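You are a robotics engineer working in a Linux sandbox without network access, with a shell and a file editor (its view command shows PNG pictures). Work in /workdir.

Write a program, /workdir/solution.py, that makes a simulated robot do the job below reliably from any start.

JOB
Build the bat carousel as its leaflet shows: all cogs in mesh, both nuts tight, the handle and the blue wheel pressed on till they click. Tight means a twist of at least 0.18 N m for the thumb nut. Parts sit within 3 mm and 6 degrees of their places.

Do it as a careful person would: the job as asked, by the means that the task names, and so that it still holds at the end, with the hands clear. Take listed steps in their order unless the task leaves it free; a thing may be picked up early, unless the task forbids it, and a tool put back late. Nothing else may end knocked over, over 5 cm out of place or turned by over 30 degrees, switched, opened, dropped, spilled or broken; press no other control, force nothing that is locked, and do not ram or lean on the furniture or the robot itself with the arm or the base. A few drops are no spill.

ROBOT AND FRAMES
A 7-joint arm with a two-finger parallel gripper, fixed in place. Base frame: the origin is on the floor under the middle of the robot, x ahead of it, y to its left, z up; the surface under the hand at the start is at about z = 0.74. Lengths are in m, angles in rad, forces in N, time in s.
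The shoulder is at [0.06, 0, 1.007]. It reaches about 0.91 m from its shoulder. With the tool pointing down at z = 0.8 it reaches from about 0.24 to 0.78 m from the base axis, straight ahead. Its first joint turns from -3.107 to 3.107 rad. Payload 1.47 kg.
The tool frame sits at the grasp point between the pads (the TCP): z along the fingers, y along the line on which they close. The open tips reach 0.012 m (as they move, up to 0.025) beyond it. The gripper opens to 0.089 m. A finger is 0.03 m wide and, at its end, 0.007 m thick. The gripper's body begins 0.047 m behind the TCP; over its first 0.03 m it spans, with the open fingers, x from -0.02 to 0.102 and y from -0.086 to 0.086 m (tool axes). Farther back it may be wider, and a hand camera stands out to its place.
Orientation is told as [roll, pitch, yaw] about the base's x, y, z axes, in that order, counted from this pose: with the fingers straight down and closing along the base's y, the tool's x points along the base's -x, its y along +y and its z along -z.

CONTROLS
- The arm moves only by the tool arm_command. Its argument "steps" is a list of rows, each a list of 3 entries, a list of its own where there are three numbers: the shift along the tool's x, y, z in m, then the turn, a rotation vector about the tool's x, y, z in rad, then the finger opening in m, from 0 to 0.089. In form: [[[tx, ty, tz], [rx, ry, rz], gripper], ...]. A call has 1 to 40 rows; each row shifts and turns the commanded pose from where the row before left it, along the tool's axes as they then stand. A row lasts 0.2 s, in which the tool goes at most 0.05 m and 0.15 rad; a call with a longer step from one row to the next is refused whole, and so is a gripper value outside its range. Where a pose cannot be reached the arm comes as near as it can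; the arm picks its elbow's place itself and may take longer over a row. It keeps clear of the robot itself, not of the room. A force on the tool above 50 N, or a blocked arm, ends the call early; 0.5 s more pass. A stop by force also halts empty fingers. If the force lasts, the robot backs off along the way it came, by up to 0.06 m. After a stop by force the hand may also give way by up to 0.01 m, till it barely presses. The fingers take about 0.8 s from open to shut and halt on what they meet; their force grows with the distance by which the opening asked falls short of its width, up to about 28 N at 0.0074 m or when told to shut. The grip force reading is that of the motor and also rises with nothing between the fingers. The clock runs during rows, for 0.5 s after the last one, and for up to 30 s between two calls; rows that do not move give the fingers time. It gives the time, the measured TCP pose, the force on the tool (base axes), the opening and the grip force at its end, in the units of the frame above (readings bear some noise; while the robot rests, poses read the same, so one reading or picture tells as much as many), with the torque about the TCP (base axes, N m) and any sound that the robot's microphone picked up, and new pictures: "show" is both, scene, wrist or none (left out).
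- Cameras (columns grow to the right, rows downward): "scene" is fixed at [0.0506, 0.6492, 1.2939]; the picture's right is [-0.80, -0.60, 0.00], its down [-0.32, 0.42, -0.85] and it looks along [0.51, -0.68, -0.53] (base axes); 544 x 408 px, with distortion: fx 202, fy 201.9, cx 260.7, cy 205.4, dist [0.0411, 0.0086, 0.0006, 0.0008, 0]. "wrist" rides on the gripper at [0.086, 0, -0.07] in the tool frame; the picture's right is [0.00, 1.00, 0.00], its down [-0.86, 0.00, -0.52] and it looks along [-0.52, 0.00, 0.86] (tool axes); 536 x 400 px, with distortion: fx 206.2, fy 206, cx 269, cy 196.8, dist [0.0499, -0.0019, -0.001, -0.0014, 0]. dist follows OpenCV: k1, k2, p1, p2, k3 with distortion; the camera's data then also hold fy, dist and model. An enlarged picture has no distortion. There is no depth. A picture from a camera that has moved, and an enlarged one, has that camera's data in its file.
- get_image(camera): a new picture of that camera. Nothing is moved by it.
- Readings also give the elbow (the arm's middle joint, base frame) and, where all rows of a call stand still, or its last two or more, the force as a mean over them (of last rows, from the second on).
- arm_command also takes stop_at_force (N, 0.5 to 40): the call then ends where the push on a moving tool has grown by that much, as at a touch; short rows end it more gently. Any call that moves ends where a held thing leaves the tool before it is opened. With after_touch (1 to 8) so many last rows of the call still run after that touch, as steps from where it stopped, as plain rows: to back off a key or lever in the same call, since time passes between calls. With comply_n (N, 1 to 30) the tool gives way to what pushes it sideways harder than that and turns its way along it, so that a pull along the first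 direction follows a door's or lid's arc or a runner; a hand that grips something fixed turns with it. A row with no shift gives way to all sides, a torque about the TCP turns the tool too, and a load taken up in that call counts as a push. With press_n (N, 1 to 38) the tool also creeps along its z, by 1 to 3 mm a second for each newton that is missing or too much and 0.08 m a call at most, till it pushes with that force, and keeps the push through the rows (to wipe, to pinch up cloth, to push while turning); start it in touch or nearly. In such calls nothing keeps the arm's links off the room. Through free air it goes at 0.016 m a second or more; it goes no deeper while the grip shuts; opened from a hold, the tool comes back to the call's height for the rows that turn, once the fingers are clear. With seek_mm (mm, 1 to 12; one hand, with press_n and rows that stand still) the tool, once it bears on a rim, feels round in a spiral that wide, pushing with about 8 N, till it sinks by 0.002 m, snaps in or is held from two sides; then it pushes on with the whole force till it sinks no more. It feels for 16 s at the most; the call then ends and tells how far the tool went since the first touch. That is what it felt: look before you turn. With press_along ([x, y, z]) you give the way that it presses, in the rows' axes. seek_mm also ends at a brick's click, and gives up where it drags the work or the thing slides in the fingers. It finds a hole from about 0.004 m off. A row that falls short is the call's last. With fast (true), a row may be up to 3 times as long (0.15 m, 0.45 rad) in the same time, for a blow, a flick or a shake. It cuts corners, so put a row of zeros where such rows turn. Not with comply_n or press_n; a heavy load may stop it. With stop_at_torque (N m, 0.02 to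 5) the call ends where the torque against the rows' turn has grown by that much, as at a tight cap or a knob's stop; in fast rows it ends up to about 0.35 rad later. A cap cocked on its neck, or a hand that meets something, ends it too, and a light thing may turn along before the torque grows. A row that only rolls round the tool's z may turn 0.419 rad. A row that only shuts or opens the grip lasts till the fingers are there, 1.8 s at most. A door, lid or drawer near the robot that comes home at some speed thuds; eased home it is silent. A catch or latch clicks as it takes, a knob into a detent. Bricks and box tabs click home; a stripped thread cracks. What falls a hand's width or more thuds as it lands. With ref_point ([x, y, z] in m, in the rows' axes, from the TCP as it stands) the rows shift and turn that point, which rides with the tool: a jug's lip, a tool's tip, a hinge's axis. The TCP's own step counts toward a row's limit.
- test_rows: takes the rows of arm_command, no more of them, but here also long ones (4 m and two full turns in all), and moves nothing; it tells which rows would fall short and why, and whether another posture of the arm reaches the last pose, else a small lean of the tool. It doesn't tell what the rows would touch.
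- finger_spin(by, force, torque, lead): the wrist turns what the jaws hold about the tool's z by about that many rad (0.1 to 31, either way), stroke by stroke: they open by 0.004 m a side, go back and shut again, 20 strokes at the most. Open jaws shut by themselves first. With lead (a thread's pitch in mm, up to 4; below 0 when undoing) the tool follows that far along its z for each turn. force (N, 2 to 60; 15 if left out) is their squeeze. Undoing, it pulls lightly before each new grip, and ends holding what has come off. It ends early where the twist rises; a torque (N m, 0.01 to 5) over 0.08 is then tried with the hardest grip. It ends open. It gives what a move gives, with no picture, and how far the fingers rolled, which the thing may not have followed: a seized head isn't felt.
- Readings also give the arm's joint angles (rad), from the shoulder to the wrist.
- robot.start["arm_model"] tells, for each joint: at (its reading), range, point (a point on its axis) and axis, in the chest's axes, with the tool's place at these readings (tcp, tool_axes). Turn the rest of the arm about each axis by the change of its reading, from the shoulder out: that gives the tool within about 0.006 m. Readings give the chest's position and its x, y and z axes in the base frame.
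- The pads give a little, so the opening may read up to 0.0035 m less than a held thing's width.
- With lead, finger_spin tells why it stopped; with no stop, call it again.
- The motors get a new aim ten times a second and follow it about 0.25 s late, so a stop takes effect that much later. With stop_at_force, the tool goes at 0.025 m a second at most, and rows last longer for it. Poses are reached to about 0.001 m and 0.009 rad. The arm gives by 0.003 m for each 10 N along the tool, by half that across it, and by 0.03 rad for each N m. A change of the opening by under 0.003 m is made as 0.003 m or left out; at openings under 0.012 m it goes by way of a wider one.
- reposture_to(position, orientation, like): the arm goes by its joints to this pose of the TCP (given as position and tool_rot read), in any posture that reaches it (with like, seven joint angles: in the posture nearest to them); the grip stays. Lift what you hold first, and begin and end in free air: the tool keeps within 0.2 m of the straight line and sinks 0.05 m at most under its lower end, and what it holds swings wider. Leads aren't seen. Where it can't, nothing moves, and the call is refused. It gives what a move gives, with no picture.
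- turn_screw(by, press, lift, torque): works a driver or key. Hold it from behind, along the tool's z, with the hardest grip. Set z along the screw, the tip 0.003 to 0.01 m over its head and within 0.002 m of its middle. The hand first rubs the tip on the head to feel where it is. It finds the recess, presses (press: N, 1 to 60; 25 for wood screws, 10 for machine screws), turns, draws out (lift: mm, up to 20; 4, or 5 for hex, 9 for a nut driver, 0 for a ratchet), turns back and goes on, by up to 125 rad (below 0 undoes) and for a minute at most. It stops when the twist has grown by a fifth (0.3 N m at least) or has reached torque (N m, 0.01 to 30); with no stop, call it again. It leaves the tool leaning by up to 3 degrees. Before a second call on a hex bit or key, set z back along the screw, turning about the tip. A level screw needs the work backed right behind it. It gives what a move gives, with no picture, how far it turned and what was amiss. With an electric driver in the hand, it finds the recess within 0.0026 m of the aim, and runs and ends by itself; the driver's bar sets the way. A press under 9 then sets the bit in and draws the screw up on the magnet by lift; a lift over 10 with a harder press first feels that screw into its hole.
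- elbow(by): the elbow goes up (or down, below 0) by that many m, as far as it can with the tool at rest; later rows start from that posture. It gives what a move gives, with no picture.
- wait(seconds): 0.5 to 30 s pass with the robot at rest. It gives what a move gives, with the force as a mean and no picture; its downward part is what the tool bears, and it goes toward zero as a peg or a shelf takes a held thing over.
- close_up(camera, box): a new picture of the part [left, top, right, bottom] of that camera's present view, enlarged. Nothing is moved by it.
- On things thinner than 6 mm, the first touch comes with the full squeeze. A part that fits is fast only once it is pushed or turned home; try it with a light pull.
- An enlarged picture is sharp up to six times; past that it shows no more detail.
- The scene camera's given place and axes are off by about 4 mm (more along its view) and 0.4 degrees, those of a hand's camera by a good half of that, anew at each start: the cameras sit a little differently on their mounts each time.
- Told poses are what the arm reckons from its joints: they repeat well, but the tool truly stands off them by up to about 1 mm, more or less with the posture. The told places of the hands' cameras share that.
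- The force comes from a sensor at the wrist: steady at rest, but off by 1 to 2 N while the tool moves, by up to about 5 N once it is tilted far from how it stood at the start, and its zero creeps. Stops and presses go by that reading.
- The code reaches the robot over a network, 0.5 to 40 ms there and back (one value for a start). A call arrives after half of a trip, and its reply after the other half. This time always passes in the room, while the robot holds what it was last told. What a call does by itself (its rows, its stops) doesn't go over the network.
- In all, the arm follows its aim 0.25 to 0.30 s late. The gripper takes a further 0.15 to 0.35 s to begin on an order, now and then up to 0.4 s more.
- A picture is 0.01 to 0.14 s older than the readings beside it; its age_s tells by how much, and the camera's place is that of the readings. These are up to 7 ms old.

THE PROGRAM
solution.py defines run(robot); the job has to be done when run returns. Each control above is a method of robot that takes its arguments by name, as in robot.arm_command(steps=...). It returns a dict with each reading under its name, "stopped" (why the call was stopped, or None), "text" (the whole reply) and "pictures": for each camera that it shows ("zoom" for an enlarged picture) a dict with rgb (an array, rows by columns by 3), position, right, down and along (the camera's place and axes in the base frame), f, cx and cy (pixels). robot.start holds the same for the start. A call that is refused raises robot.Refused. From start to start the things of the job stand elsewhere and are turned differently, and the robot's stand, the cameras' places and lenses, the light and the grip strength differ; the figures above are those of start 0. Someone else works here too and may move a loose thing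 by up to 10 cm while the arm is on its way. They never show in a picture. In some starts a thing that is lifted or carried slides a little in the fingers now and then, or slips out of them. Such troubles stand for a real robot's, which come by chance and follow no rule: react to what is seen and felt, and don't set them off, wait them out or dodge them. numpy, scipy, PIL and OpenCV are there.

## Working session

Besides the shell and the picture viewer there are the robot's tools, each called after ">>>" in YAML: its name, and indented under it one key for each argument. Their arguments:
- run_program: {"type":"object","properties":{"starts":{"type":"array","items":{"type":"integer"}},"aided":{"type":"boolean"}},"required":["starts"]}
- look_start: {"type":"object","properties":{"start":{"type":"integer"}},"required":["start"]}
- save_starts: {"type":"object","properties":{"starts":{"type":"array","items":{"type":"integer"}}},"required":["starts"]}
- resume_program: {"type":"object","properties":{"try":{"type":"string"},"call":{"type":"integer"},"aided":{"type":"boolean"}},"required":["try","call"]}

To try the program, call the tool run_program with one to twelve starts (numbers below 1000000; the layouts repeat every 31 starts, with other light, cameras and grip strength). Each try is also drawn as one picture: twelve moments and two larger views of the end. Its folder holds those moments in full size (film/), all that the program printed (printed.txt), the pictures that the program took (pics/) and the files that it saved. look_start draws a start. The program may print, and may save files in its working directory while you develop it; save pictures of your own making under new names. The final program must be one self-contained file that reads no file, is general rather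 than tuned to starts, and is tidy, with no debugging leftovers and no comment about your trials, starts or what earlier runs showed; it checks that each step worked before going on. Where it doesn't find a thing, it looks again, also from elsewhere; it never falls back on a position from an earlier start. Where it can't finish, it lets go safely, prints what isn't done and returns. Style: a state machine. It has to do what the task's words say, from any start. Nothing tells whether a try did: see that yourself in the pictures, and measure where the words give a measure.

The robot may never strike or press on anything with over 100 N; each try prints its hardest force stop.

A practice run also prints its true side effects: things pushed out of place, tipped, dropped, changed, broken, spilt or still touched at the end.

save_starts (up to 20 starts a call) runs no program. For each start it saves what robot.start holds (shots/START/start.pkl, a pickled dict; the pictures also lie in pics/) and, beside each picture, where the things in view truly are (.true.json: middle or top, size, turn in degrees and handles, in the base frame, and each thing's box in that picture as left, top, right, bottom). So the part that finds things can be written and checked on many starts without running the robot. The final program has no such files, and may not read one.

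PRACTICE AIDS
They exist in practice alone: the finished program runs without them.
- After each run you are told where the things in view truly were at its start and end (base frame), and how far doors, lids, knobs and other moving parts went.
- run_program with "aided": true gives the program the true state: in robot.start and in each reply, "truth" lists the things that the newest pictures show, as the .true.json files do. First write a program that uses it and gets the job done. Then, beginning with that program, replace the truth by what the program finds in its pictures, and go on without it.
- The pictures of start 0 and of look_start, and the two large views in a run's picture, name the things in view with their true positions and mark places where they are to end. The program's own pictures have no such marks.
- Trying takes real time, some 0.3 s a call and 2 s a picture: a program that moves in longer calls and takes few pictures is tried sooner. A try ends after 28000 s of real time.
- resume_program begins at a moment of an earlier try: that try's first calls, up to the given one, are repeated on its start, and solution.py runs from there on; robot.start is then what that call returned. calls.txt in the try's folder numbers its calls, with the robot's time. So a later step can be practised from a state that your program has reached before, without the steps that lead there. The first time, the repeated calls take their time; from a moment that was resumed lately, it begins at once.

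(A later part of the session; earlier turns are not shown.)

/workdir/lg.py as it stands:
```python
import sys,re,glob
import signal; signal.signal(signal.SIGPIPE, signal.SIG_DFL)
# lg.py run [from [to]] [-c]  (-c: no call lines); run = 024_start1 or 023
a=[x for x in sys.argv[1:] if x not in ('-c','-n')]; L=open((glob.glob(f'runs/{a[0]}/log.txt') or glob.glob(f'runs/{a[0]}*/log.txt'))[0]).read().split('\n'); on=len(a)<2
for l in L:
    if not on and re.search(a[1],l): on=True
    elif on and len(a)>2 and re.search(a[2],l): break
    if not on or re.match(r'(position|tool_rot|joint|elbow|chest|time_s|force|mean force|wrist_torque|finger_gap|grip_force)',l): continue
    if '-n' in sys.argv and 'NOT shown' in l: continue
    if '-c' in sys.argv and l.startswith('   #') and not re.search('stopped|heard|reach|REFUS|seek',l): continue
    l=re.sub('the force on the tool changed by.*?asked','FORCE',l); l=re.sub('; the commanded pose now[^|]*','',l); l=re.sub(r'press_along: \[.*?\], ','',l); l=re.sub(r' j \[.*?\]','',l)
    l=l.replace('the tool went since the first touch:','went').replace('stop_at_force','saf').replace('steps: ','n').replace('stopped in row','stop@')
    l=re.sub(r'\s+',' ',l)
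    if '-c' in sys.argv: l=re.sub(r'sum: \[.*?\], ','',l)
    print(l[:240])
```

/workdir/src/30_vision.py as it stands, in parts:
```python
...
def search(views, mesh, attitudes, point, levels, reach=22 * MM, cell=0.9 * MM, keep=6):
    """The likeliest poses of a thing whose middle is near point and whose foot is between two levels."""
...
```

```bash
cd /workdir; python3 lg.py 032_start146 185 226 | cut -c1-260
```

```text
 #90 arm {n34, sum: [-185.4, -133.1, 52.5], g: 89.0} -> [0.4821, 0.2709, 0.9161] F [-0.6, -0.2, 0.4] gap 0.0887 
 #92 arm {n20, sum: [-4.6, 14.0, 0.5], g: 89.0} -> [0.4888, 0.2542, 0.9119] F [-0.7, -0.1, 0.5] gap 0.0887 
 shown white cog [-178.2 -70.5 -21.5] tilt 0.0 head 86.9 0.70/626 pic 93 true [-1, 0, -1] tilt 0 yaw 36
 #94 arm {n30, sum: [140.4, 9.3, 20.8], g: 89.0} -> [0.6049, 0.4376, 0.9252] F [-0.5, -0.3, 0.3] gap 0.0887 
 #96 arm {n32, sum: [0.7, 9.3, 0.1], g: 89.0} -> [0.6215, 0.4244, 0.9209] F [-0.4, -0.4, 0.3] gap 0.0887 
 shown spacer [-339.3 63.3 -21.5] tilt 90.0 head 85.1 0.59/223 pic 97 true [-1, 0, -2] tilt 90 yaw 1
 #98 arm {n34, sum: [-0.9, 91.6, -52.1], g: 89.0} -> [0.73, 0.234, 0.9244] F [-0.7, -0.4, 0.4] gap 0.0887 
 #100 arm {n32, sum: [-2.4, 8.4, -0.6], g: 89.0} -> [0.7352, 0.2159, 0.9208] F [-0.7, -0.3, 0.4] gap 0.0887 
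 shown spacer [-138.2 190.2 -21.6] tilt 0.0 head 92.2 0.72/221 pic 101 true [0, 0, -1] tilt 0 yaw 125
== choose (call 101) orange cog direct=True w10 open24 cost 2.49 lean 20->30 tip [ 0. 4. 29.07] cpu 6.4
== pick orange cog (after call 101)
 #102 arm {n28, sum: [-107.3, -161.6, 111.2], g: 23.9} -> [0.6848, 0.4591, 0.841] F [-0.9, -0.5, 0.8] gap 0.0236 
 shown orange cog [-337.0 160.8 -23.2] tilt 16.0 head 53.9 0.62/424 pic 103 true [0, 0, -1] tilt 16 yaw -179
 #104 arm {n5, sum: [0.2, 0.3, 14.8], g: 23.9} -> [0.6899, 0.4607, 0.8274] F [-1.0, -0.5, 0.8] gap 0.0236 
 #105 arm {n13, saf: 5, sum: [0.1, -0.3, 30.1], g: 23.9} -> [0.6985, 0.4651, 0.7996] F [-0.9, -0.4, 0.9] gap 0.0236 
 #106 arm {n2, sum: [0.0, 0.0, 0.0], g: 0.0} -> [0.6985, 0.4651, 0.7997] F [-1.0, -0.3, 0.9] gap 0.0095 
 #107 arm {n4, saf: 12, sum: [4.3, 2.5, -14.1], g: 0.0} -> [0.6986, 0.4656, 0.8142] F [-0.8, -0.4, 0.6] gap 0.0095 
 #108 arm {n6, sum: [10.1, 5.8, -33.0], g: 0.0} -> [0.6989, 0.4652, 0.8492] F [-1.1, -0.5, 0.5] gap 0.0095 
grip kept [-0.42 -0.23 0.01] [ 0.02 -0.12 0.02]
 shown orange cog [-337.0 161.2 26.7] tilt 16.1 head 53.8 0.63/292 pic 109 true [0, 0, -1] tilt 16 yaw -179
== put_on orange cog (after call 109)
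 #110 arm {n20, sum: [-304.5, -32.7, -128.0], g: 0.0} -> [0.5449, 0.1695, 0.8709] F [-1.4, -0.4, 1.1] gap 0.0095 
grip kept [ 0.01 -0.01 -0.02] [-0.02 0.12 -0. ]
 shown orange cog [-57.7 1.1 48.0] tilt 0.1 head 90.1 0.66/292 pic 111 true [-1, 0, 0] tilt 1 yaw 180
site change [0.2 0.33 0.01] -0.13 [ 0.58 449.06] False
 #113 arm {n6, sum: [-10.3, -0.8, 18.2], g: 0.0} -> [0.5445, 0.169, 0.8496] F [-1.4, -0.4, 1.0] gap 0.0095 
 #114 arm {n1, sum: [-2.3, -0.2, 4.8], g: 0.0} -> [0.5436, 0.1703, 0.8444] F [-1.5, 0.0, 1.0] gap 0.0095 
 #115 arm {n20, saf: 4, sum: [-11.8, 0.0, 20.3], g: 0.0} -> [0.5439, 0.1698, 0.824] F [-1.6, -0.4, 1.7] gap 0.0095 stop@ 19: FORCE
 left 0.03
 #116 arm {n2, sum: [0.0, 0.0, 0.0], g: 15.9} -> [0.5439, 0.1698, 0.824] F [-1.4, -0.3, 1.2] gap 0.0157 
 #117 arm {n8, sum: [0.0, -0.0, -45.0], g: 15.9} -> [0.5435, 0.148, 0.8632] F [-1.5, -0.2, 1.3] gap 0.0157 
== check orange cog (after call 117)
 shown orange cog [-57.7 -0.1 3.8] tilt 0.4 head 89.9 0.64/401 pic 118 true [-1, 0, -3] tilt 0 yaw 180
== find orange cog (after call 118)
 #119 arm {n7, sum: [42.8, -2.5, -91.0], g: 89.0} -> [0.5414, 0.15, 0.9641] F [-0.7, -0.2, 0.4] gap 0.0887 
 #121 arm {n20, sum: [1.8, 14.2, -0.2], g: 89.0} -> [0.5503, 0.1333, 0.9599] F [-0.6, -0.2, 0.5] gap 0.0887 
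 square [0.58 0.26 0.12 0.29]
 shown orange cog [-57.3 0.1 2.0] tilt 0.0 head -89.9 0.63/1041 pic 122 true [-1, 0, -1] tilt 0 yaw -0
== choose (call 122) white cog direct=True w16 open30 cost 0.67 lean 0->0 tip [ 0. 0. 10.6] cpu 2.2
== pick white cog (after call 122)
 #123 arm {n21, sum: [-84.2, -128.8, 150.7], g: 29.9} -> [0.4729, 0.2994, 0.8306] F [-0.1, -0.2, 0.1] gap 0.0304 
 shown white cog [-178.3 -70.9 -21.5] tilt 0.2 head 87.1 0.78/296 pic 124 true [-1, -1, -1] tilt 0 yaw 36
 #125 arm {n5, sum: [-0.2, 0.0, 15.1], g: 29.9} -> [0.4721, 0.2994, 0.8158] F [-0.3, -0.1, 0.1] gap 0.0304 
 #126 arm {n13, saf: 5, sum: [0.3, 0.3, 30.1], g: 29.9} -> [0.4725, 0.2988, 0.7853] F [-0.2, -0.3, 0.2] gap 0.0304 
 #127 arm {n2, sum: [0.0, 0.0, 0.0], g: 3.9} -> [0.4724, 0.2989, 0.7854] F [-0.2, -0.2, 0.2] gap 0.0157 
 #128 arm {n4, saf: 12, sum: [-0.0, 0.0, -15.0], g: 3.9} -> [0.4724, 0.2997, 0.8008] F [-0.2, -0.1, -0.1] gap 0.0157 
 #129 arm {n6, sum: [-0.0, 0.1, -35.0], g: 3.9} -> [0.4731, 0.2992, 0.8358] F [-0.3, -0.2, -0.1] gap 0.0157 
grip kept [-0.05 -0.3 0.02] [-0.27 -0.22 -0.15]
 shown white cog [-178.9 -70.6 29.0] tilt 0.5 head 87.2 0.70/189 pic 130 true [-1, 0, -1] tilt 0 yaw 36
== put_on white cog (after call 130)
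 #131 arm {n14, sum: [-58.8, 165.9, -18.3], g: 3.9} -> [0.5437, 0.1394, 0.8544] F [-0.2, -0.1, 0.1] gap 0.0157 
grip kept [-0.04 -0.02 0.02] [ 0.29 -0.34 0.33]
 shown white cog [-18.9 -0.4 47.6] tilt 0.3 head 89.3 0.59/188 pic 132 true [-1, 0, -1] tilt 1 yaw 36
site change [ 0.17 -0.28 -0.02] -0.25 [5.7000e-01 8.3125e+02] False
base change [-0.44 0.74 -0.07] -359.75 [ 0.71 499.78]
 #135 arm {n6, sum: [-0.5, 1.2, 20.4], g: 3.9} -> [0.5442, 0.1374, 0.8342] F [-0.3, -0.2, 0.0] gap 0.0157 
 #136 arm {n1, sum: [0.2, -0.3, 5.6], g: 3.9} -> [0.5437, 0.1381, 0.8282] F [-0.3, -0.2, -0.1] gap 0.0157 
 #137 arm {n20, saf: 4, sum: [-0.1, 0.0, 23.5], g: 3.9} -> [0.5439, 0.1382, 0.8086] F [-0.4, -0.2, 0.3] gap 0.0157 stop@ 20: FORCE
 left 0.65
 #138 arm {n2, sum: [0.0, 0.0, 0.0], g: 21.9} -> [0.5439, 0.1382, 0.8086] F [-0.2, -0.1, 0.1] gap 0.0216 
 #139 arm {n8, sum: [0.0, 0.0, -45.0], g: 21.9} -> [0.5439, 0.1385, 0.8537] F [-0.2, -0.1, -0.1] gap 0.0216 
== check white cog (after call 139)
 shown white cog [-18.7 -0.0 1.9] tilt 0.3 head 89.9 0.75/280 pic 140 true [-1, -1, -1] tilt 0 yaw 35
== choose (call 140) green cog direct=True w16 open30 cost 0.55 lean 0->0 tip [0. 0. 9.4] cpu 3.1
== pick green cog (after call 140)
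 #141 arm {n18, sum: [200.6, -232.2, 24.8], g: 29.9} -> [0.5272, 0.4444, 0.8294] F [-0.2, -0.1, 0.1] gap 0.0295 
 shown green cog [-324.6 -18.4 -20.9] tilt 0.1 head 88.3 0.76/425 pic 142 true [-1, -1, -1] tilt 0 yaw 154
 #143 arm {n5, sum: [0.3, -0.9, 14.6], g: 29.9} -> [0.5267, 0.4456, 0.8147] F [-0.4, -0.2, 0.1] gap 0.0295 
 #144 arm {n12, saf: 5, sum: [-0.1, 0.2, 30.0], g: 29.9} -> [0.5265, 0.4451, 0.7852] F [-0.3, 0.0, 0.1] gap 0.0295 
 #145 arm {n2, sum: [0.0, 0.0, 0.0], g: 3.9} -> [0.5264, 0.4452, 0.7851] F [-0.2, -0.1, 0.1] gap 0.0151 
 #146 arm {n4, saf: 12, sum: [0.0, 0.0, -15.0], g: 3.9} -> [0.5269, 0.445, 0.8004] F [-0.2, -0.1, 0.1] gap 0.0151 
 #147 arm {n6, sum: [0.0, 0.1, -35.0], g: 3.9} -> [0.5264, 0.4451, 0.8346] F [-0.3, -0.1, -0.3] gap 0.0151 
grip kept [-0.39 -0.34 0.07] [ 0.27 -1.59 -0.02]
 shown green cog [-324.6 -19.0 28.4] tilt 1.3 head 88.3 0.65/283 pic 148 true [0, -1, -1] tilt 0 yaw 154
== put_on green cog (after call 148)
 #149 arm {n19, sum: [-146.2, 312.5, -18.9], g: 3.9} -> [0.5434, 0.1019, 0.8528] F [-0.2, -0.1, 0.0] gap 0.0151 
grip kept [0. 0.04 0.07] [ 0.07 0.14 -0.08]
 shown green cog [18.7 -0.1 46.4] tilt 0.1 head 51.5 0.66/281 pic 150 true [-1, 0, -1] tilt 1 yaw 154
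site change [ 0.13 0.08 -0.01] 0.14 [5.6000e-01 7.2361e+02] False
base change [ 0.29 -0.81 -0.02] -0.15 [ 0.75 290.02]
 #153 arm {n5, sum: [-0.2, -0.6, 19.3], g: 3.9} -> [0.5437, 0.1029, 0.8342] F [-0.1, -0.2, -0.1] gap 0.0151 
 #154 arm {n1, sum: [-0.2, 0.2, 5.9], g: 3.9} -> [0.544, 0.102, 0.8278] F [-0.3, -0.2, 0.2] gap 0.0151 
 #155 arm {n20, saf: 4, sum: [-0.5, -0.1, 23.5], g: 3.9} -> [0.5437, 0.1022, 0.8078] F [-0.5, 0.0, 0.6] gap 0.0151 stop@ 20: FORCE
 left 0.34
 #156 arm {n2, sum: [0.0, 0.0, 0.0], g: 21.9} -> [0.5437, 0.1022, 0.8078] F [-0.2, -0.1, 0.2] gap 0.022 
 #157 arm {n8, sum: [0.0, 0.0, -45.0], g: 21.9} -> [0.5429, 0.1026, 0.8531] F [-0.2, 0.0, 0.0] gap 0.022 
== check green cog (after call 157)
 shown green cog [18.5 0.1 1.1] tilt 0.2 head 52.7 0.80/419 pic 158 true [-1, 0, 0] tilt 0 yaw 154
== choose (call 158) purple cog direct=True w10 open24 cost 0.07 lean 0->0 tip [ 0. 0. 24.4] cpu 5.1
== pick purple cog (after call 158)
 #159 arm {n12, sum: [207.7, -6.5, 10.8], g: 23.9} -> [0.738, 0.1792, 0.8441] F [-0.1, -0.1, 0.3] gap 0.022 
 shown purple cog [-59.0 193.4 -21.1] tilt 0.4 head 141.9 0.68/425 pic 160 true [-1, 0, -1] tilt 0 yaw 90
 #161 arm {n5, sum: [0.8, -0.8, 14.4], g: 23.9} -> [0.7377, 0.1803, 0.8296] F [-0.1, -0.1, 0.0] gap 0.022 
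 #162 arm {n12, saf: 5, sum: [0.1, 0.2, 29.9], g: 23.9} -> [0.7377, 0.1802, 0.7995] F [-0.2, -0.2, 0.0] gap 0.022 
 #163 arm {n2, sum: [0.0, 0.0, 0.0], g: 0.0} -> [0.7378, 0.1802, 0.7997] F [-0.1, -0.2, 0.2] gap 0.0101 
 #164 arm {n4, saf: 12, sum: [-0.1, 0.0, -15.0], g: 0.0} -> [0.7376, 0.1804, 0.8152] F [-0.1, -0.1, -0.2] gap 0.0101 
 #165 arm {n6, sum: [-0.2, 0.1, -35.0], g: 0.0} -> [0.7381, 0.1805, 0.8498] F [-0.1, -0.2, -0.2] gap 0.0101 
grip kept [ 0.62 -0.15 0.05] [ 0.5 -0.55 -0.12]
 shown purple cog [-60.0 193.6 29.2] tilt 1.1 head 142.0 0.54/340 pic 166 true [-1, 0, -1] tilt 0 yaw 90
== put_on purple cog (after call 166)
 #167 arm {n10, sum: [-222.0, 41.0, -18.0], g: 0.0} -> [0.5435, 0.0635, 0.868] F [-0.2, -0.2, -0.2] gap 0.0101 
grip kept [0.04 0. 0.04] [-0.23 0.14 -0.24]
 shown purple cog [57.8 0.3 47.4] tilt 0.4 head 103.8 0.59/342 pic 168 true [-1, 1, -2] tilt 1 yaw 89
site change [-0.08 -0.3 -0.01] -0.0 [5.5000e-01 6.3899e+02] False
base change [-0.25 0.01 -0.02] 0.02 [ 0.8 430.25]
 #171 arm {n6, sum: [-0.5, 0.4, 20.2], g: 0.0} -> [0.5433, 0.063, 0.8479] F [-0.1, -0.1, -0.1] gap 0.0101 
 #172 arm {n1, sum: [-0.1, -0.0, 5.5], g: 0.0} -> [0.543, 0.0632, 0.8426] F [-0.3, -0.1, -0.1] gap 0.0101 
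 #173 arm {n20, saf: 4, sum: [-0.2, -0.0, 23.5], g: 0.0} -> [0.5438, 0.063, 0.823] F [-0.3, -0.2, 0.5] gap 0.0101 stop@ 20: FORCE
 left 1.18
 #174 arm {n2, sum: [0.0, 0.0, 0.0], g: 16.1} -> [0.5438, 0.063, 0.823] F [-0.2, -0.3, 0.1] gap 0.0157 
 #175 arm {n8, sum: [-0.0, 0.0, -45.0], g: 16.1} -> [0.5436, 0.0629, 0.8675] F [-0.2, -0.2, 0.1] gap 0.0157 
== check purple cog (after call 175)
 shown purple cog [57.2 -0.0 1.2] tilt 0.2 head 103.3 0.69/416 pic 176 true [-1, 0, 0] tilt 0 yaw 90
== choose (call 176) spacer direct=True w18 open32 cost 0.27 lean 0->0 tip [-3.54 -3.54 0.9 ] cpu 2.7
== pick spacer (after call 176)
 #177 arm {n16, sum: [239.1, -107.4, 48.6], g: 31.9} -> [0.7302, 0.2555, 0.8203] F [-0.2, -0.2, 0.1] gap 0.0317 
 shown spacer [-139.3 189.1 -21.6] tilt 0.2 head 92.5 0.74/111 pic 178 true [0, 0, -1] tilt 0 yaw 125
 #179 arm {n5, sum: [0.2, -0.5, 14.4], g: 31.9} -> [0.73, 0.257, 0.8059] F [-0.2, 0.0, 0.1] gap 0.0317 
 #180 arm {n13, saf: 5, sum: [-0.3, 0.3, 30.0], g: 31.9} -> [0.7299, 0.2559, 0.7761] F [-0.1, -0.1, 0.0] gap 0.0317 
 #181 arm {n2, sum: [0.0, 0.0, 0.0], g: 5.9} -> [0.7299, 0.256, 0.7761] F [-0.1, 0.0, 0.2] gap 0.0176 
 #182 arm {n4, saf: 12, sum: [-0.0, 0.0, -15.0], g: 5.9} -> [0.7295, 0.2571, 0.7911] F [-0.2, -0.1, -0.1] gap 0.0176 
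 #183 arm {n6, sum: [-0.1, 0.1, -35.0], g: 5.9} -> [0.7301, 0.2575, 0.8263] F [-0.1, -0.1, -0.2] gap 0.0176 
grip kept [ 0.39 -0.46 0.02] [ 0.21 0.04 -4.97]
 shown spacer [-141.4 188.8 28.7] tilt 0.2 head 97.4 0.76/94 pic 184 true [0, 0, 0] tilt 0 yaw 120
== put_on spacer (after call 184)
 #185 arm {n14, sum: [-292.2, 107.2, -43.3], g: 5.9} -> [0.5398, 0.014, 0.8719] F [0.0, -0.2, -0.1] gap 0.0176 
grip kept [0.02 0.01 0.02] [ 0.09 -0.2 2.27]
 shown spacer [105.1 0.7 74.0] tilt 0.5 head 58.1 0.74/95 pic 186 true [-1, 0, -1] tilt 0 yaw 122
site change [ 1.06 -0.13 0.02] 0.05 [ 0.56 463.42] False
 #188 arm {n6, sum: [0.3, 0.1, 21.1], g: 5.9} -> [0.5401, 0.0142, 0.8502] F [0.0, -0.2, -0.1] gap 0.0176 
 #189 arm {n1, sum: [-0.1, 0.1, 5.2], g: 5.9} -> [0.5401, 0.014, 0.8453] F [-0.2, -0.1, 0.1] gap 0.0176 
 #190 arm {n40, saf: 4, sum: [-0.1, -0.3, 49.3], g: 5.9} -> [0.5397, 0.0137, 0.8426] F [-0.5, 0.1, 0.2] gap 0.0176 stop@ 5: FORCE
 left 44.74
 #191 arm {n2, press_n: 8, seek_mm: 3, sum: [0.0, 0.0, 0.0], g: 5.9} -> [0.5382, 0.0137, 0.8308] F [-0.4, 0.1, 0.9] gap 0.0176 went [-0.0017, -0.0002, -0.0118] | stop@ 2: it sank and bears again, or is held from two sides; the commanded pos
 #192 arm {n30, saf: 4, sum: [-0.3, -0.3, 36.0], g: 5.9} -> [0.5389, 0.0137, 0.7979] F [-0.3, -0.1, 0.4] gap 0.0176 stop@ 30: FORCE
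 left 0.09
 #193 arm {n2, sum: [0.0, 0.0, 0.0], g: 23.9} -> [0.5389, 0.0137, 0.7979] F [-0.2, -0.2, 0.0] gap 0.0236 
 #194 arm {n8, sum: [0.0, 0.0, -45.0], g: 23.9} -> [0.5387, 0.0137, 0.843] F [-0.3, 0.0, -0.1] gap 0.0236 
== check spacer (after call 194)
 shown spacer [105.4 -1.1 0.6] tilt 0.5 head 58.3 0.79/90 pic 195 true [-1, 1, -1] tilt 0 yaw 123
== choose (call 195) spacer direct=False w18 open32 cost 5.14 lean 60->30 tip [-0. -4.53 14.65] cpu 0.7
== pick spacer (after call 195)
 #196 arm {n31, sum: [186.4, -190.9, 203.2], g: 31.9} -> [0.602, 0.4142, 0.7894] F [-2.7, -0.2, 3.1] gap 0.0317 
 #197 elbow {by: 0.1} -> [0.6025, 0.4141, 0.7905] F [-2.8, 0.1, 3.0] gap 0.0317 out of reach, approached as far as the arm can: row 1
 shown spacer [-340.4 60.3 -21.5] tilt 89.9 head 85.5 0.81/113 pic 198 true [0, 0, -2] tilt 90 yaw 0
 #199 arm {n5, sum: [-1.0, -0.1, 15.7], g: 31.9} -> [0.603, 0.4273, 0.7808] F [-2.7, -0.3, 3.0] gap 0.0317 
 #200 arm {n12, saf: 5, sum: [0.4, 0.2, 29.7], g: 31.9} -> [0.6032, 0.4443, 0.7717] F [-3.1, 0.5, 3.4] gap 0.0317 stop@ 8: FORCE
 #201 arm {n8, sum: [0.0, 0.0, -45.0], g: 31.9} -> [0.6014, 0.4046, 0.7935] F [-2.8, 0.0, 2.9] gap 0.0317 
TROUBLE the fingers met something on their way to the spacer
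== recover spacer (after call 201)
 #202 arm {n3, sum: [-0.5, 0.7, -0.1], g: 31.9} -> [0.6021, 0.4041, 0.7932] F [-2.7, -0.1, 3.0] gap 0.0317 
 #203 arm {n10, sum: [148.8, -14.0, -98.0], g: 31.9} -> [0.5871, 0.3944, 0.9713] F [-2.9, -0.3, 3.0] gap 0.0317 
 #204 arm {n29, sum: [-143.2, 184.5, -129.7], g: 89.0} -> [0.5238, 0.1109, 0.9306] F [-0.5, -0.2, 0.3] gap 0.0887 
site change [-1.03 -0.18 0.01] 0.12 [6.5000e-01 7.7173e+02] False
== find spacer (after call 205)
 #206 arm {n13, sum: [-172.9, -208.8, -109.9], g: 89.0} -> [0.5223, 0.3841, 1.0511] F [-0.2, -0.1, -0.1] gap 0.0887 
 #209 arm {n12, sum: [-120.5, -65.7, 121.0], g: 89.0} -> [0.5445, 0.5061, 0.91] F [-0.3, -0.2, 0.3] gap 0.0887 
 #211 arm {n12, sum: [102.3, -30.8, 9.6], g: 89.0} -> [0.6113, 0.4203, 0.9201] F [-0.9, 0.0, 0.4] gap 0.0887 
 shown spacer [-365.4 64.2 -22.7] tilt 90.0 head 85.5 0.66/223 pic 212 true [-1, -1, -1] tilt 90 yaw 0
== choose (call 212) spacer direct=False w18 open32 cost 6.47 lean 38->53 tip [ 0. 1.27 13.47] cpu 0.8
== pick spacer (after call 212)
 #213 arm {n11, sum: [35.3, 15.9, 106.5], g: 31.9} -> [0.6029, 0.4296, 0.806] F [-1.8, -0.1, 1.5] gap 0.0311 
 shown spacer [-363.6 64.3 -21.9] tilt 89.8 head 85.4 0.62/105 pic 214 true [-1, 1, -1] tilt 90 yaw 0
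 #215 arm {n5, sum: [0.7, -0.7, 14.0], g: 31.9} -> [0.6043, 0.4377, 0.7948] F [-1.9, -0.2, 1.7] gap 0.0311 
 #216 arm {n13, saf: 5, sum: [0.3, 0.0, 30.1], g: 31.9} -> [0.6052, 0.4554, 0.7714] F [-1.8, -0.2, 1.6] gap 0.0311 
 #217 arm {n2, sum: [0.0, 0.0, 0.0], g: 5.9} -> [0.6052, 0.4553, 0.7714] F [-1.9, -0.1, 1.7] gap 0.0164 
 #218 arm {n4, saf: 12, sum: [-9.1, 0.0, -11.9], g: 5.9} -> [0.6054, 0.4555, 0.7864] F [-1.9, -0.1, 1.3] gap 0.0164 
 #219 arm {n6, sum: [-21.2, 0.0, -27.8], g: 5.9} -> [0.6058, 0.4551, 0.8217] F [-1.9, -0.2, 1.4] gap 0.0164 
grip kept [ 0.41 -0.34 0.03] [ 0.28 -0.18 0.41]
 shown spacer [-363.2 64.6 28.3] tilt 90.1 head 84.9 0.67/84 pic 220 true [0, 2, -1] tilt 90 yaw 0
== set_down spacer (after call 220)
 #221 arm {n30, sum: [-121.3, 81.2, -71.5], g: 5.9} -> [0.4141, 0.3581, 0.7911] F [-2.7, -0.2, 2.5] gap 0.0164 
 #222 elbow {by: 0.1} -> [0.4141, 0.3582, 0.7915] F [-2.8, 0.0, 2.6] gap 0.0164 out of reach, approached as far as the arm can: row 1
 #223 arm {n26, saf: 2, sum: [-23.9, 0.1, 18.4], g: 5.9} -> [0.4135, 0.3577, 0.7708] F [-2.8, -0.5, 3.4] gap 0.0164 stop@ 20: FORCE
 left 6.52
 #224 arm {n2, sum: [0.0, 0.0, 0.0], g: 23.9} -> [0.4135, 0.3577, 0.7707] F [-2.5, -0.3, 2.6] gap 0.0236 
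 #225 arm {n8, sum: [0.0, 0.0, -45.0], g: 23.9} -> [0.4042, 0.3232, 0.7977] F [-2.5, -0.3, 2.4] gap 0.0236 
```

```bash
cd /workdir; grep -E "^   #(19[5-9]|2[0-5][0-9]) " runs/032_start146/log.txt | sed -E 's/\{.*\} ->/ /' | cut -c1-150 | awk '{print}' | sed -n 1,70p; sed -n 1,3p runs/032_start146/calls.txt; grep -n "^22[1-9]" runs/032_start146/calls.txt | cut -c1-300
```

```text
   #196 arm   [0.602, 0.4142, 0.7894] F [-2.7, -0.2, 3.1] gap 0.0317 j [ 0.9  0.3 -2.1] 
   #197 elbow   [0.6025, 0.4141, 0.7905] F [-2.8, 0.1, 3.0] gap 0.0317 j [ 0.1  0.8 -2.3] out of reach, approached as far as the arm can: row 1
   #199 arm   [0.603, 0.4273, 0.7808] F [-2.7, -0.3, 3.0] gap 0.0317 j [ 0.1  0.8 -2.3] 
   #200 arm   [0.6032, 0.4443, 0.7717] F [-3.1, 0.5, 3.4] gap 0.0317 j [ 0.1  0.7 -2.3] stopped in row 8: the force on the tool changed by as much as 
   #201 arm   [0.6014, 0.4046, 0.7935] F [-2.8, 0.0, 2.9] gap 0.0317 j [ 0.1  0.8 -2.3] 
   #202 arm   [0.6021, 0.4041, 0.7932] F [-2.7, -0.1, 3.0] gap 0.0317 j [ 0.1  0.8 -2.3] 
   #203 arm   [0.5871, 0.3944, 0.9713] F [-2.9, -0.3, 3.0] gap 0.0317 j [ 0.1  0.8 -2. ] 
   #204 arm   [0.5238, 0.1109, 0.9306] F [-0.5, -0.2, 0.3] gap 0.0887 j [-0.2  0.7  0.9] 
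   #206 arm   [0.5223, 0.3841, 1.0511] F [-0.2, -0.1, -0.1] gap 0.0887 j [-0.   1.5  1.6] 
   #209 arm   [0.5445, 0.5061, 0.91] F [-0.3, -0.2, 0.3] gap 0.0887 j [-0.2  1.4  2.3] 
   #211 arm   [0.6113, 0.4203, 0.9201] F [-0.9, 0.0, 0.4] gap 0.0887 j [0.1 1.1 1.6] 
   #213 arm   [0.6029, 0.4296, 0.806] F [-1.8, -0.1, 1.5] gap 0.0311 j [0.3 0.5 1.6] 
   #215 arm   [0.6043, 0.4377, 0.7948] F [-1.9, -0.2, 1.7] gap 0.0311 j [0.3 0.5 1.6] 
   #216 arm   [0.6052, 0.4554, 0.7714] F [-1.8, -0.2, 1.6] gap 0.0311 j [0.3 0.5 1.6] 
   #217 arm   [0.6052, 0.4553, 0.7714] F [-1.9, -0.1, 1.7] gap 0.0164 j [0.3 0.5 1.6] 
   #218 arm   [0.6054, 0.4555, 0.7864] F [-1.9, -0.1, 1.3] gap 0.0164 j [0.3 0.5 1.6] 
   #219 arm   [0.6058, 0.4551, 0.8217] F [-1.9, -0.2, 1.4] gap 0.0164 j [0.3 0.5 1.7] 
   #221 arm   [0.4141, 0.3581, 0.7911] F [-2.7, -0.2, 2.5] gap 0.0164 j [ 1.  -0.5 -0.9] 
   #222 elbow   [0.4141, 0.3582, 0.7915] F [-2.8, 0.0, 2.6] gap 0.0164 j [ 0.5 -0.6 -0.2] out of reach, approached as far as the arm can: row 1
   #223 arm   [0.4135, 0.3577, 0.7708] F [-2.8, -0.5, 3.4] gap 0.0164 j [ 0.5 -0.7 -0.3] stopped in row 20: the force on the tool changed by as much a
   #224 arm   [0.4135, 0.3577, 0.7707] F [-2.5, -0.3, 2.6] gap 0.0236 j [ 0.5 -0.7 -0.3] 
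   #225 arm   [0.4042, 0.3232, 0.7977] F [-2.5, -0.3, 2.4] gap 0.0236 j [ 0.5 -0.7 -0.2] 
   #227 arm   [0.4189, 0.3789, 0.8119] F [-0.4, -0.1, 0.0] gap 0.0317 j [-0.7 -1.2  2.8] 
   #228 elbow   [0.419, 0.3791, 0.8123] F [-0.1, 0.0, 0.0] gap 0.0317 j [-0.6 -1.1  2.8] out of reach, approached as far as the arm can: row 1
   #230 arm   [0.4188, 0.3797, 0.7957] F [-0.2, 0.0, -0.2] gap 0.0317 j [-0.7 -1.1  2.8] 
   #231 arm   [0.4193, 0.3793, 0.7673] F [-0.2, -0.1, 0.0] gap 0.0317 j [-0.7 -1.1  2.8] 
   #232 arm   [0.4193, 0.3793, 0.7674] F [-0.1, 0.0, 0.1] gap 0.0176 j [-0.7 -1.1  2.8] 
   #233 arm   [0.4192, 0.3794, 0.7825] F [-0.1, -0.1, -0.3] gap 0.0176 j [-0.7 -1.1  2.8] 
   #234 arm   [0.4188, 0.379, 0.8165] F [-0.3, -0.2, -0.4] gap 0.0176 j [-0.7 -1.2  2.8] 
   #236 arm   [0.5448, 0.2239, 0.8707] F [-0.2, 0.0, -0.3] gap 0.0176 j [-0.7 -1.3  2.2] 
   #237 elbow   [0.5451, 0.2235, 0.8709] F [-0.2, 0.0, -0.3] gap 0.0176 j [-0.5 -1.3  2.3] out of reach, approached as far as the arm can: row 1
   #240 arm   [0.5432, 0.2258, 0.8507] F [-0.2, -0.3, -0.3] gap 0.0176 j [-0.5 -1.2  2.3] 
   #241 arm   [0.5434, 0.2251, 0.8454] F [-0.2, 0.1, -0.2] gap 0.0176 j [-0.5 -1.2  2.3] 
   #242 arm   [0.5438, 0.2252, 0.8317] F [-0.4, -0.1, 0.3] gap 0.0176 j [-0.5 -1.2  2.3] stopped in row 15: the force on the tool changed by as much a
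   #243 arm   [0.5428, 0.2254, 0.7987] F [-0.3, 0.0, 0.5] gap 0.0176 j [-0.5 -1.1  2.3] the tool went since the first touch: [-0.0009, 0.0004, -0.0331
   #244 arm   [0.5428, 0.2254, 0.7987] F [-0.3, -0.1, 0.4] gap 0.0176 j [-0.5 -1.1  2.3] stopped in row 4: the force on the tool changed by as much as
   #245 arm   [0.5428, 0.2254, 0.7987] F [-0.3, 0.0, -0.1] gap 0.0236 j [-0.5 -1.1  2.3] 
   #246 arm   [0.5429, 0.2252, 0.8435] F [-0.4, 0.0, -0.3] gap 0.0236 j [-0.5 -1.2  2.3] 
   #248 arm   [0.5956, 0.1874, 0.8825] F [-0.4, -0.2, -0.3] gap 0.0356 j [-0.5 -1.5  2.1] out of reach, approached as far as the arm can: row 5 (row 5
   #249 arm   [0.5958, 0.1873, 0.8827] F [-0.3, -0.2, -0.2] gap 0.0356 j [-0.5 -1.5  2.1] 
   #250 arm   [0.5911, 0.1854, 0.9121] F [-0.2, -0.1, -0.1] gap 0.0356 j [-0.6 -1.6  2.1] out of reach, approached as far as the arm can: row 2 (row 2
   #251 arm   [0.5215, 0.1127, 0.9307] F [-0.5, -0.3, 0.3] gap 0.0887 j [-1.7 -1.5  3.1] 
   #252 elbow   [0.5216, 0.1128, 0.9308] F [-0.6, -0.3, 0.2] gap 0.0887 j [-1.7 -1.5  3.1] out of reach, approached as far as the arm can: row 1
   #254 arm   [0.5261, 0.1117, 0.9352] F [-0.6, -0.1, 0.2] gap 0.0887 j [-1.8 -1.7  3.1] out of reach, approached as far as the arm can: row 1 (row 1:
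   #255 arm   [0.526, 0.1119, 0.9351] F [-0.5, -0.3, 0.2] gap 0.0887 j [-1.8 -1.7  3.1] 
   #256 arm   [0.5234, 0.1099, 0.9534] F [-0.4, -0.3, 0.2] gap 0.0887 j [-1.8 -1.7  3.1] out of reach, approached as far as the arm can: row 2 (row 2:
   #257 arm   [0.5203, 0.1117, 0.9301] F [-0.4, -0.3, 0.4] gap 0.0887 j [-1.7 -1.5  3. ] 
   #258 elbow   [0.5205, 0.1118, 0.9301] F [-0.4, -0.3, 0.4] gap 0.0887 j [-1.7 -1.5  3.1] out of reach, approached as far as the arm can: row 1
1 2.0 s reposture_to
2 6.4 s arm_command
3 6.4 s close_up
221:221 516.6 s arm_command
222:222 518.0 s elbow
223:223 522.4 s arm_command
224:224 523.6 s arm_command
225:225 525.7 s arm_command
226:226 525.8 s close_up
227:227 530.5 s arm_command
228:228 531.5 s elbow
229:229 531.5 s close_up
```

```bash
cd /workdir; for f in runs/0[23]*/log.txt; do python3 - "$f" <<'E'
import sys,re
f=sys.argv[1]; lo=9; neg=[]
for l in open(f):
    m=re.search(r'#(\d+) .* j \[(.*?)\]',l)
    if m:
        j=[float(x) for x in m.group(2).split()]
        lo=min(lo,j[1])
        if j[1]<0.15: neg.append(int(m.group(1)))
if lo<0.35: print(f,lo,neg[:3],len(neg))
E
done; ls runs | wc -l
```

```text
runs/024_start1/log.txt 0.2 [] 0
runs/024_start10/log.txt 0.2 [] 0
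runs/024_start11/log.txt 0.2 [] 0
runs/024_start12/log.txt 0.2 [] 0
runs/024_start2/log.txt 0.2 [] 0
runs/024_start3/log.txt 0.2 [] 0
runs/024_start4/log.txt 0.2 [] 0
runs/024_start5/log.txt 0.2 [] 0
runs/024_start6/log.txt 0.2 [] 0
runs/024_start7/log.txt 0.2 [] 0
runs/024_start8/log.txt 0.2 [] 0
runs/024_start9/log.txt 0.1 [287] 1
runs/025_start3/log.txt 0.2 [] 0
runs/026_start1/log.txt 0.2 [] 0
runs/026_start12/log.txt 0.2 [] 0
runs/026_start13/log.txt 0.2 [] 0
runs/026_start14/log.txt 0.2 [] 0
runs/026_start15/log.txt 0.2 [] 0
runs/026_start16/log.txt 0.2 [] 0
runs/026_start17/log.txt 0.2 [] 0
runs/026_start18/log.txt 0.2 [] 0
runs/026_start19/log.txt 0.2 [] 0
runs/026_start2/log.txt 0.2 [] 0
runs/026_start6/log.txt 0.2 [] 0
runs/026_start8/log.txt 0.2 [] 0
runs/027_start20/log.txt 0.2 [] 0
runs/027_start21/log.txt -0.5 [536, 537, 538] 5
runs/027_start22/log.txt 0.3 [] 0
runs/027_start23/log.txt 0.2 [] 0
runs/027_start24/log.txt 0.2 [] 0
runs/027_start25/log.txt 0.3 [] 0
runs/029_start1/log.txt 0.3 [] 0
runs/030_start16/log.txt 0.2 [] 0
runs/030_start19/log.txt 0.2 [] 0
runs/030_start20/log.txt 0.2 [] 0
runs/030_start21/log.txt 0.2 [] 0
runs/030_start22/log.txt 0.3 [] 0
runs/030_start23/log.txt 0.2 [] 0
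runs/030_start24/log.txt 0.2 [] 0
runs/030_start25/log.txt 0.2 [] 0
runs/030_start26/log.txt 0.2 [] 0
runs/030_start27/log.txt 0.2 [] 0
runs/030_start28/log.txt 0.2 [] 0
runs/030_start29/log.txt 0.3 [] 0
runs/031_start22/log.txt 0.3 [] 0
runs/032_start124/log.txt 0.2 [] 0
runs/032_start128/log.txt 0.2 [] 0
runs/032_start135/log.txt 0.2 [] 0
runs/032_start140/log.txt 0.2 [] 0
runs/032_start143/log.txt 0.2 [] 0
runs/032_start145/log.txt 0.2 [] 0
runs/032_start146/log.txt -1.7 [221, 222, 223] 73
runs/032_start148/log.txt 0.2 [] 0
runs/032_start151/log.txt 0.2 [] 0
runs/032_start152/log.txt 0.2 [] 0
runs/032_start153/log.txt 0.3 [] 0
runs/032_start154/log.txt 0.2 [] 0
90
```

```bash
cd /workdir; python3 lg.py 032_start124 "== pick wheel" | cut -c1-230 | grep -v "^ #" | head -120
```

```text
== pick wheel (after call 376)
 shown wheel [228.4 22.6 -21.9] tilt 0.2 head 140.1 0.82/389 pic 378 true [0, 1, 1] tilt 0 yaw -120
grip kept [-0.2 -0.61 -0.02] [-0.05 0.09 0.05]
 shown wheel [227.2 22.7 28.0] tilt 0.2 head 140.0 0.76/373 pic 384 true [0, 1, 1] tilt 0 yaw -120
== put_on wheel (after call 384)
grip kept [ 0.11 -0.01 -0.04] [0.01 0.04 0.04]
 shown wheel [58.0 1.0 90.0] tilt 0.2 head 129.0 0.77/373 pic 386 true [0, 1, 1] tilt 0 yaw -120
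site change [-0.09 -0.94 -0.02] 0.46 [ 0.62 486.64] False
base change [0.48 0.52 0. ] -1.17 [ 0.76 223.28]
 square [0.73 0.16 0.14]
 left 5.65
 left 5.46
grip kept [-0.54 -0.03 -0.07] [ 0.06 -1.76 0.05]
 shown wheel [54.5 0.5 89.6] tilt 1.9 head -142.0 0.75/376 pic 396 true [0, 1, 1] tilt 2 yaw 120
site change [ 1.24 0.8 -0. ] 0.17 [ 0.69 414.76] False
base change [-0.77 -1.24 -0.02] -7.43 [ 0.74 221.06]
 square [0.65 0.15 0.17]
 left 5.54
 left 5.32
grip kept [-0.01 0.03 -0.08] [0.02 0.75 0.17]
 shown wheel [58.1 0.3 89.9] tilt 1.1 head -59.2 0.73/375 pic 406 true [-1, 1, 1] tilt 1 yaw -0
site change [-0.7 -0.79 0.01] -0.06 [ 0.67 424.21] False
base change [0.26 0.93 0.03] 4.01 [ 0.69 210.68]
 square [0.62 0.15 0.22]
 left -2.77
== check wheel (after call 413)
 shown wheel [57.4 0.0 52.0] tilt 0.7 head -55.0 0.79/390 pic 414 true [-1, 1, 1] tilt 0 yaw -1
== press wheel (after call 414)
 tip z 90.58
 tip z 90.29
 tip z 89.79
 tip z 89.79
 shown wheel [57.1 0.4 51.3] tilt 0.3 head -55.1 0.83/338 pic 424 true [0, 1, 1] tilt 0 yaw -0
== choose (call 424) bat direct=True w6 open20 cost 0.66 lean 0->0 tip [ 0. 0. 17.5] cpu 10.6
== pick bat (after call 424)
 shown bat [160.4 149.9 -21.6] tilt 0.1 head -0.2 0.81/110 pic 426 true [0, 2, 1] tilt 0 yaw -0
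grip kept [-0.49 -0.46 -0.01] [-0.08 -0.41 -0.42]
 shown bat [160.4 149.8 28.4] tilt 0.6 head 0.3 0.60/122 pic 432 true [0, 1, 1] tilt 0 yaw -1
== put_on bat (after call 432)
grip kept [-0.11 -0.06 -0. ] [-0.1 0.15 0.32]
 shown bat [36.9 10.3 117.2] tilt 0.2 head 64.8 0.71/122 pic 434 true [-1, 0, 1] tilt 1 yaw -0
site change [1.53 0.35 0.02] 0.01 [ 0.61 487.96] False
base change [-1.42 -0.28 0.03] -0.07 [ 0.83 377.07]
 left 0.04
 left -0.06
== check bat (after call 442)
base change [-0.01 0.06 -0.03] -0.06 [ 0.81 355.62]
 shown bat [38.1 8.7 78.0] tilt 0.2 head 64.2 0.83/115 pic 444 true [-1, 1, 0] tilt 0 yaw 0
== choose (call 444) bat direct=True w6 open20 cost 0.71 lean 0->0 tip [ 0. 0. 17.5] cpu 0.0
== pick bat (after call 444)
 shown bat [222.9 147.8 -22.0] tilt 0.1 head -0.2 0.63/114 pic 446 true [0, -2, 1] tilt 0 yaw -0
grip SLID [-0.91 -0.39 1.4 ] [ -0.21 -18.18 -1.32]
 shown bat [214.4 147.8 27.5] tilt 18.2 head 1.2 0.54/140 pic 452 true [0, -3, 3] tilt 0 yaw -2
== put_on bat (after call 452)
grip kept [ 0.14 -0. -0. ] [ 0.2 0.31 -0.09]
 shown bat [73.9 12.4 117.0] tilt 0.4 head 124.6 0.55/141 pic 454 true [3, 3, 4] tilt 18 yaw -2
site change [-0.99 0.29 -0.01] -0.02 [ 0.68 304.6 ] False
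base change [ 0.62 -0.02 -0.02] -0.02 [ 0.74 296.16]
 left 8.68
 left 8.38
 left 8.77
 left 8.67
 left 8.77
 left 8.47
 left 8.77
 left 8.88
 left 8.87
 left 8.68
 left 8.68
 left 8.47
 left 8.67
 left 8.78
grip kept [ 0.04 0.01 -0. ] [-0.11 0.19 0.06]
 shown bat [75.0 11.9 117.2] tilt 0.3 head 124.9 0.57/142 pic 489 true [3, 3, 3] tilt 18 yaw -1
site change [-0.2 -0.14 -0. ] 0.05 [ 0.7 302.37] False
base change [-0.33 0.15 0.03] -0.33 [ 0.76 300.51]
 left 8.93
 left 9.33
 left 8.93
 left 8.83
 left 8.83
 left 8.94
 left 8.93
 left 8.74
 left 9.04
 left 8.94
 left 8.84
 left 9.1
 left 8.74
 left 8.94
grip kept [ 0.07 0. -0. ] [ 0. 0.21 -0.02]
 shown bat [74.6 12.1 117.4] tilt 0.6 head 124.5 0.56/142 pic 524 true [3, 4, 4] tilt 17 yaw -1
site change [ 0.07 0.01 -0. ] 0.02 [ 0.71 298.25] False
base change [-0.18 0.09 0.04] 0.14 [ 0.76 308.22]
 left 8.86
 left 8.76
 left 8.72
 left 8.66
 left 8.46
 left 8.73
 left 8.76
 left 8.86
 left 8.63
 left 8.87
 left 8.43
 left 8.77
 left 8.63
 left 8.97
grip kept [ 0.12 -0.03 -0. ] [-0.01 0.31 0.04]
 shown bat [74.1 11.4 116.9] tilt 0.5 head 124.8 0.56/141 pic 559 true [3, 3, 3] tilt 17 yaw -1
site change [ 0.13 -0.26 -0.01] -0.04 [ 0.69 299.08] False
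base change [-0.06 0.12 0.02] -0.14 [ 0.78 306.39]
 left 9.03
 left 9.2
 left 9.1
 left 8.85
 left 9.11
 left 9.0
 left 9.01
 left 9.01
```

```bash
cd /workdir; cat mont.py; python3 mont.py v/a.png 2 0 1 runs/032_start124/ov_0446.jpg runs/032_start124/ov_0452.jpg runs/032_start124/ov_0454.jpg runs/032_start124/ov_0432.jpg; python3 lg.py 032_start124 "choose \(call 444" "#460" | cut -c1-230; ls runs/032_start124/pics | sed -n '1,400p' | grep -E "^(44[0-9]|45[0-9])"
```

```text
import sys,cv2,numpy as np
def mont(out,files,cols=2,rot=False,scale=1):
    ims=[cv2.imread(f) if isinstance(f,str) else f for f in files]
    if rot: ims=[i[::-1,::-1] for i in ims]
    if scale!=1: ims=[cv2.resize(i,None,fx=scale,fy=scale,interpolation=cv2.INTER_CUBIC if scale>1 else cv2.INTER_AREA) for i in ims]
    h=max(i.shape[0] for i in ims); w=max(i.shape[1] for i in ims)
    rows=-(-len(ims)//cols)
    M=np.zeros((rows*h,cols*w,3),np.uint8)
    for k,i in enumerate(ims): M[k//cols*h:k//cols*h+i.shape[0],k%cols*w:k%cols*w+i.shape[1]]=i
    cv2.imwrite(out,M)
if __name__=='__main__':
    mont(sys.argv[1],sys.argv[5:],int(sys.argv[2]),int(sys.argv[3]),float(sys.argv[4]))
== choose (call 444) bat direct=True w6 open20 cost 0.71 lean 0->0 tip [ 0. 0. 17.5] cpu 0.0
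== pick bat (after call 444)
 #445 arm {n19, sum: [210.4, -21.7, 99.2], g: 20.0} -> [0.6932, -0.2558, 0.8356] F [-0.4, 0.5, -0.1] gap 0.0201 
 shown bat [222.9 147.8 -22.0] tilt 0.1 head -0.2 0.63/114 pic 446 true [0, -2, 1] tilt 0 yaw -0
 #447 arm {n5, sum: [-0.8, -0.4, 14.9], g: 20.0} -> [0.6934, -0.2549, 0.8204] F [-0.2, 0.4, -0.1] gap 0.0201 
 #448 arm {n12, saf: 5, sum: [0.1, -0.1, 29.9], g: 20.0} -> [0.6929, -0.2553, 0.7907] F [0.1, 0.5, -0.1] gap 0.0201 
 #449 arm {n2, sum: [0.0, 0.0, 0.0], g: 0.0} -> [0.6929, -0.2553, 0.7907] F [0.0, 0.4, -0.1] gap 0.0059 
 #450 arm {n4, saf: 12, sum: [0.0, 0.0, -15.0], g: 0.0} -> [0.693, -0.2553, 0.8055] F [-0.1, 0.5, -0.2] gap 0.0059 
 #451 arm {n6, sum: [0.0, 0.0, -35.0], g: 0.0} -> [0.6931, -0.255, 0.8405] F [-0.2, 0.4, -0.4] gap 0.0059 
grip SLID [-0.91 -0.39 1.4 ] [ -0.21 -18.18 -1.32]
 shown bat [214.4 147.8 27.5] tilt 18.2 head 1.2 0.54/140 pic 452 true [0, -3, 3] tilt 0 yaw -2
== put_on bat (after call 452)
 #453 arm {n28, sum: [-155.5, -11.7, -95.0], g: 0.0} -> [0.5523, -0.1112, 0.9306] F [-0.1, 0.5, -0.1] gap 0.0059 
grip kept [ 0.14 -0. -0. ] [ 0.2 0.31 -0.09]
 shown bat [73.9 12.4 117.0] tilt 0.4 head 124.6 0.55/141 pic 454 true [3, 3, 4] tilt 18 yaw -2
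site change [-0.99 0.29 -0.01] -0.02 [ 0.68 304.6 ] False
base change [ 0.62 -0.02 -0.02] -0.02 [ 0.74 296.16]
 #457 arm {n5, sum: [-7.3, -0.2, 18.5], g: 0.0} -> [0.5507, -0.1113, 0.9106] F [-0.1, 0.5, -0.2] gap 0.0059 
 #458 arm {n1, sum: [-1.5, 0.2, 5.2], g: 0.0} -> [0.5509, -0.1115, 0.9055] F [0.0, 0.6, -0.2] gap 0.0059 
 #459 arm {n15, saf: 2, sum: [-5.3, 0.2, 16.7], g: 0.0} -> [0.5515, -0.1119, 0.8994] F [0.0, 0.4, 0.6] gap 0.0059 stop@ 8: FORCE
 left 8.68
440_zoom.json
440_zoom.png
448_zoom.json
448_zoom.png
449_zoom.json
449_zoom.png
450_zoom.json
450_zoom.png
459_zoom.json
459_zoom.png
```

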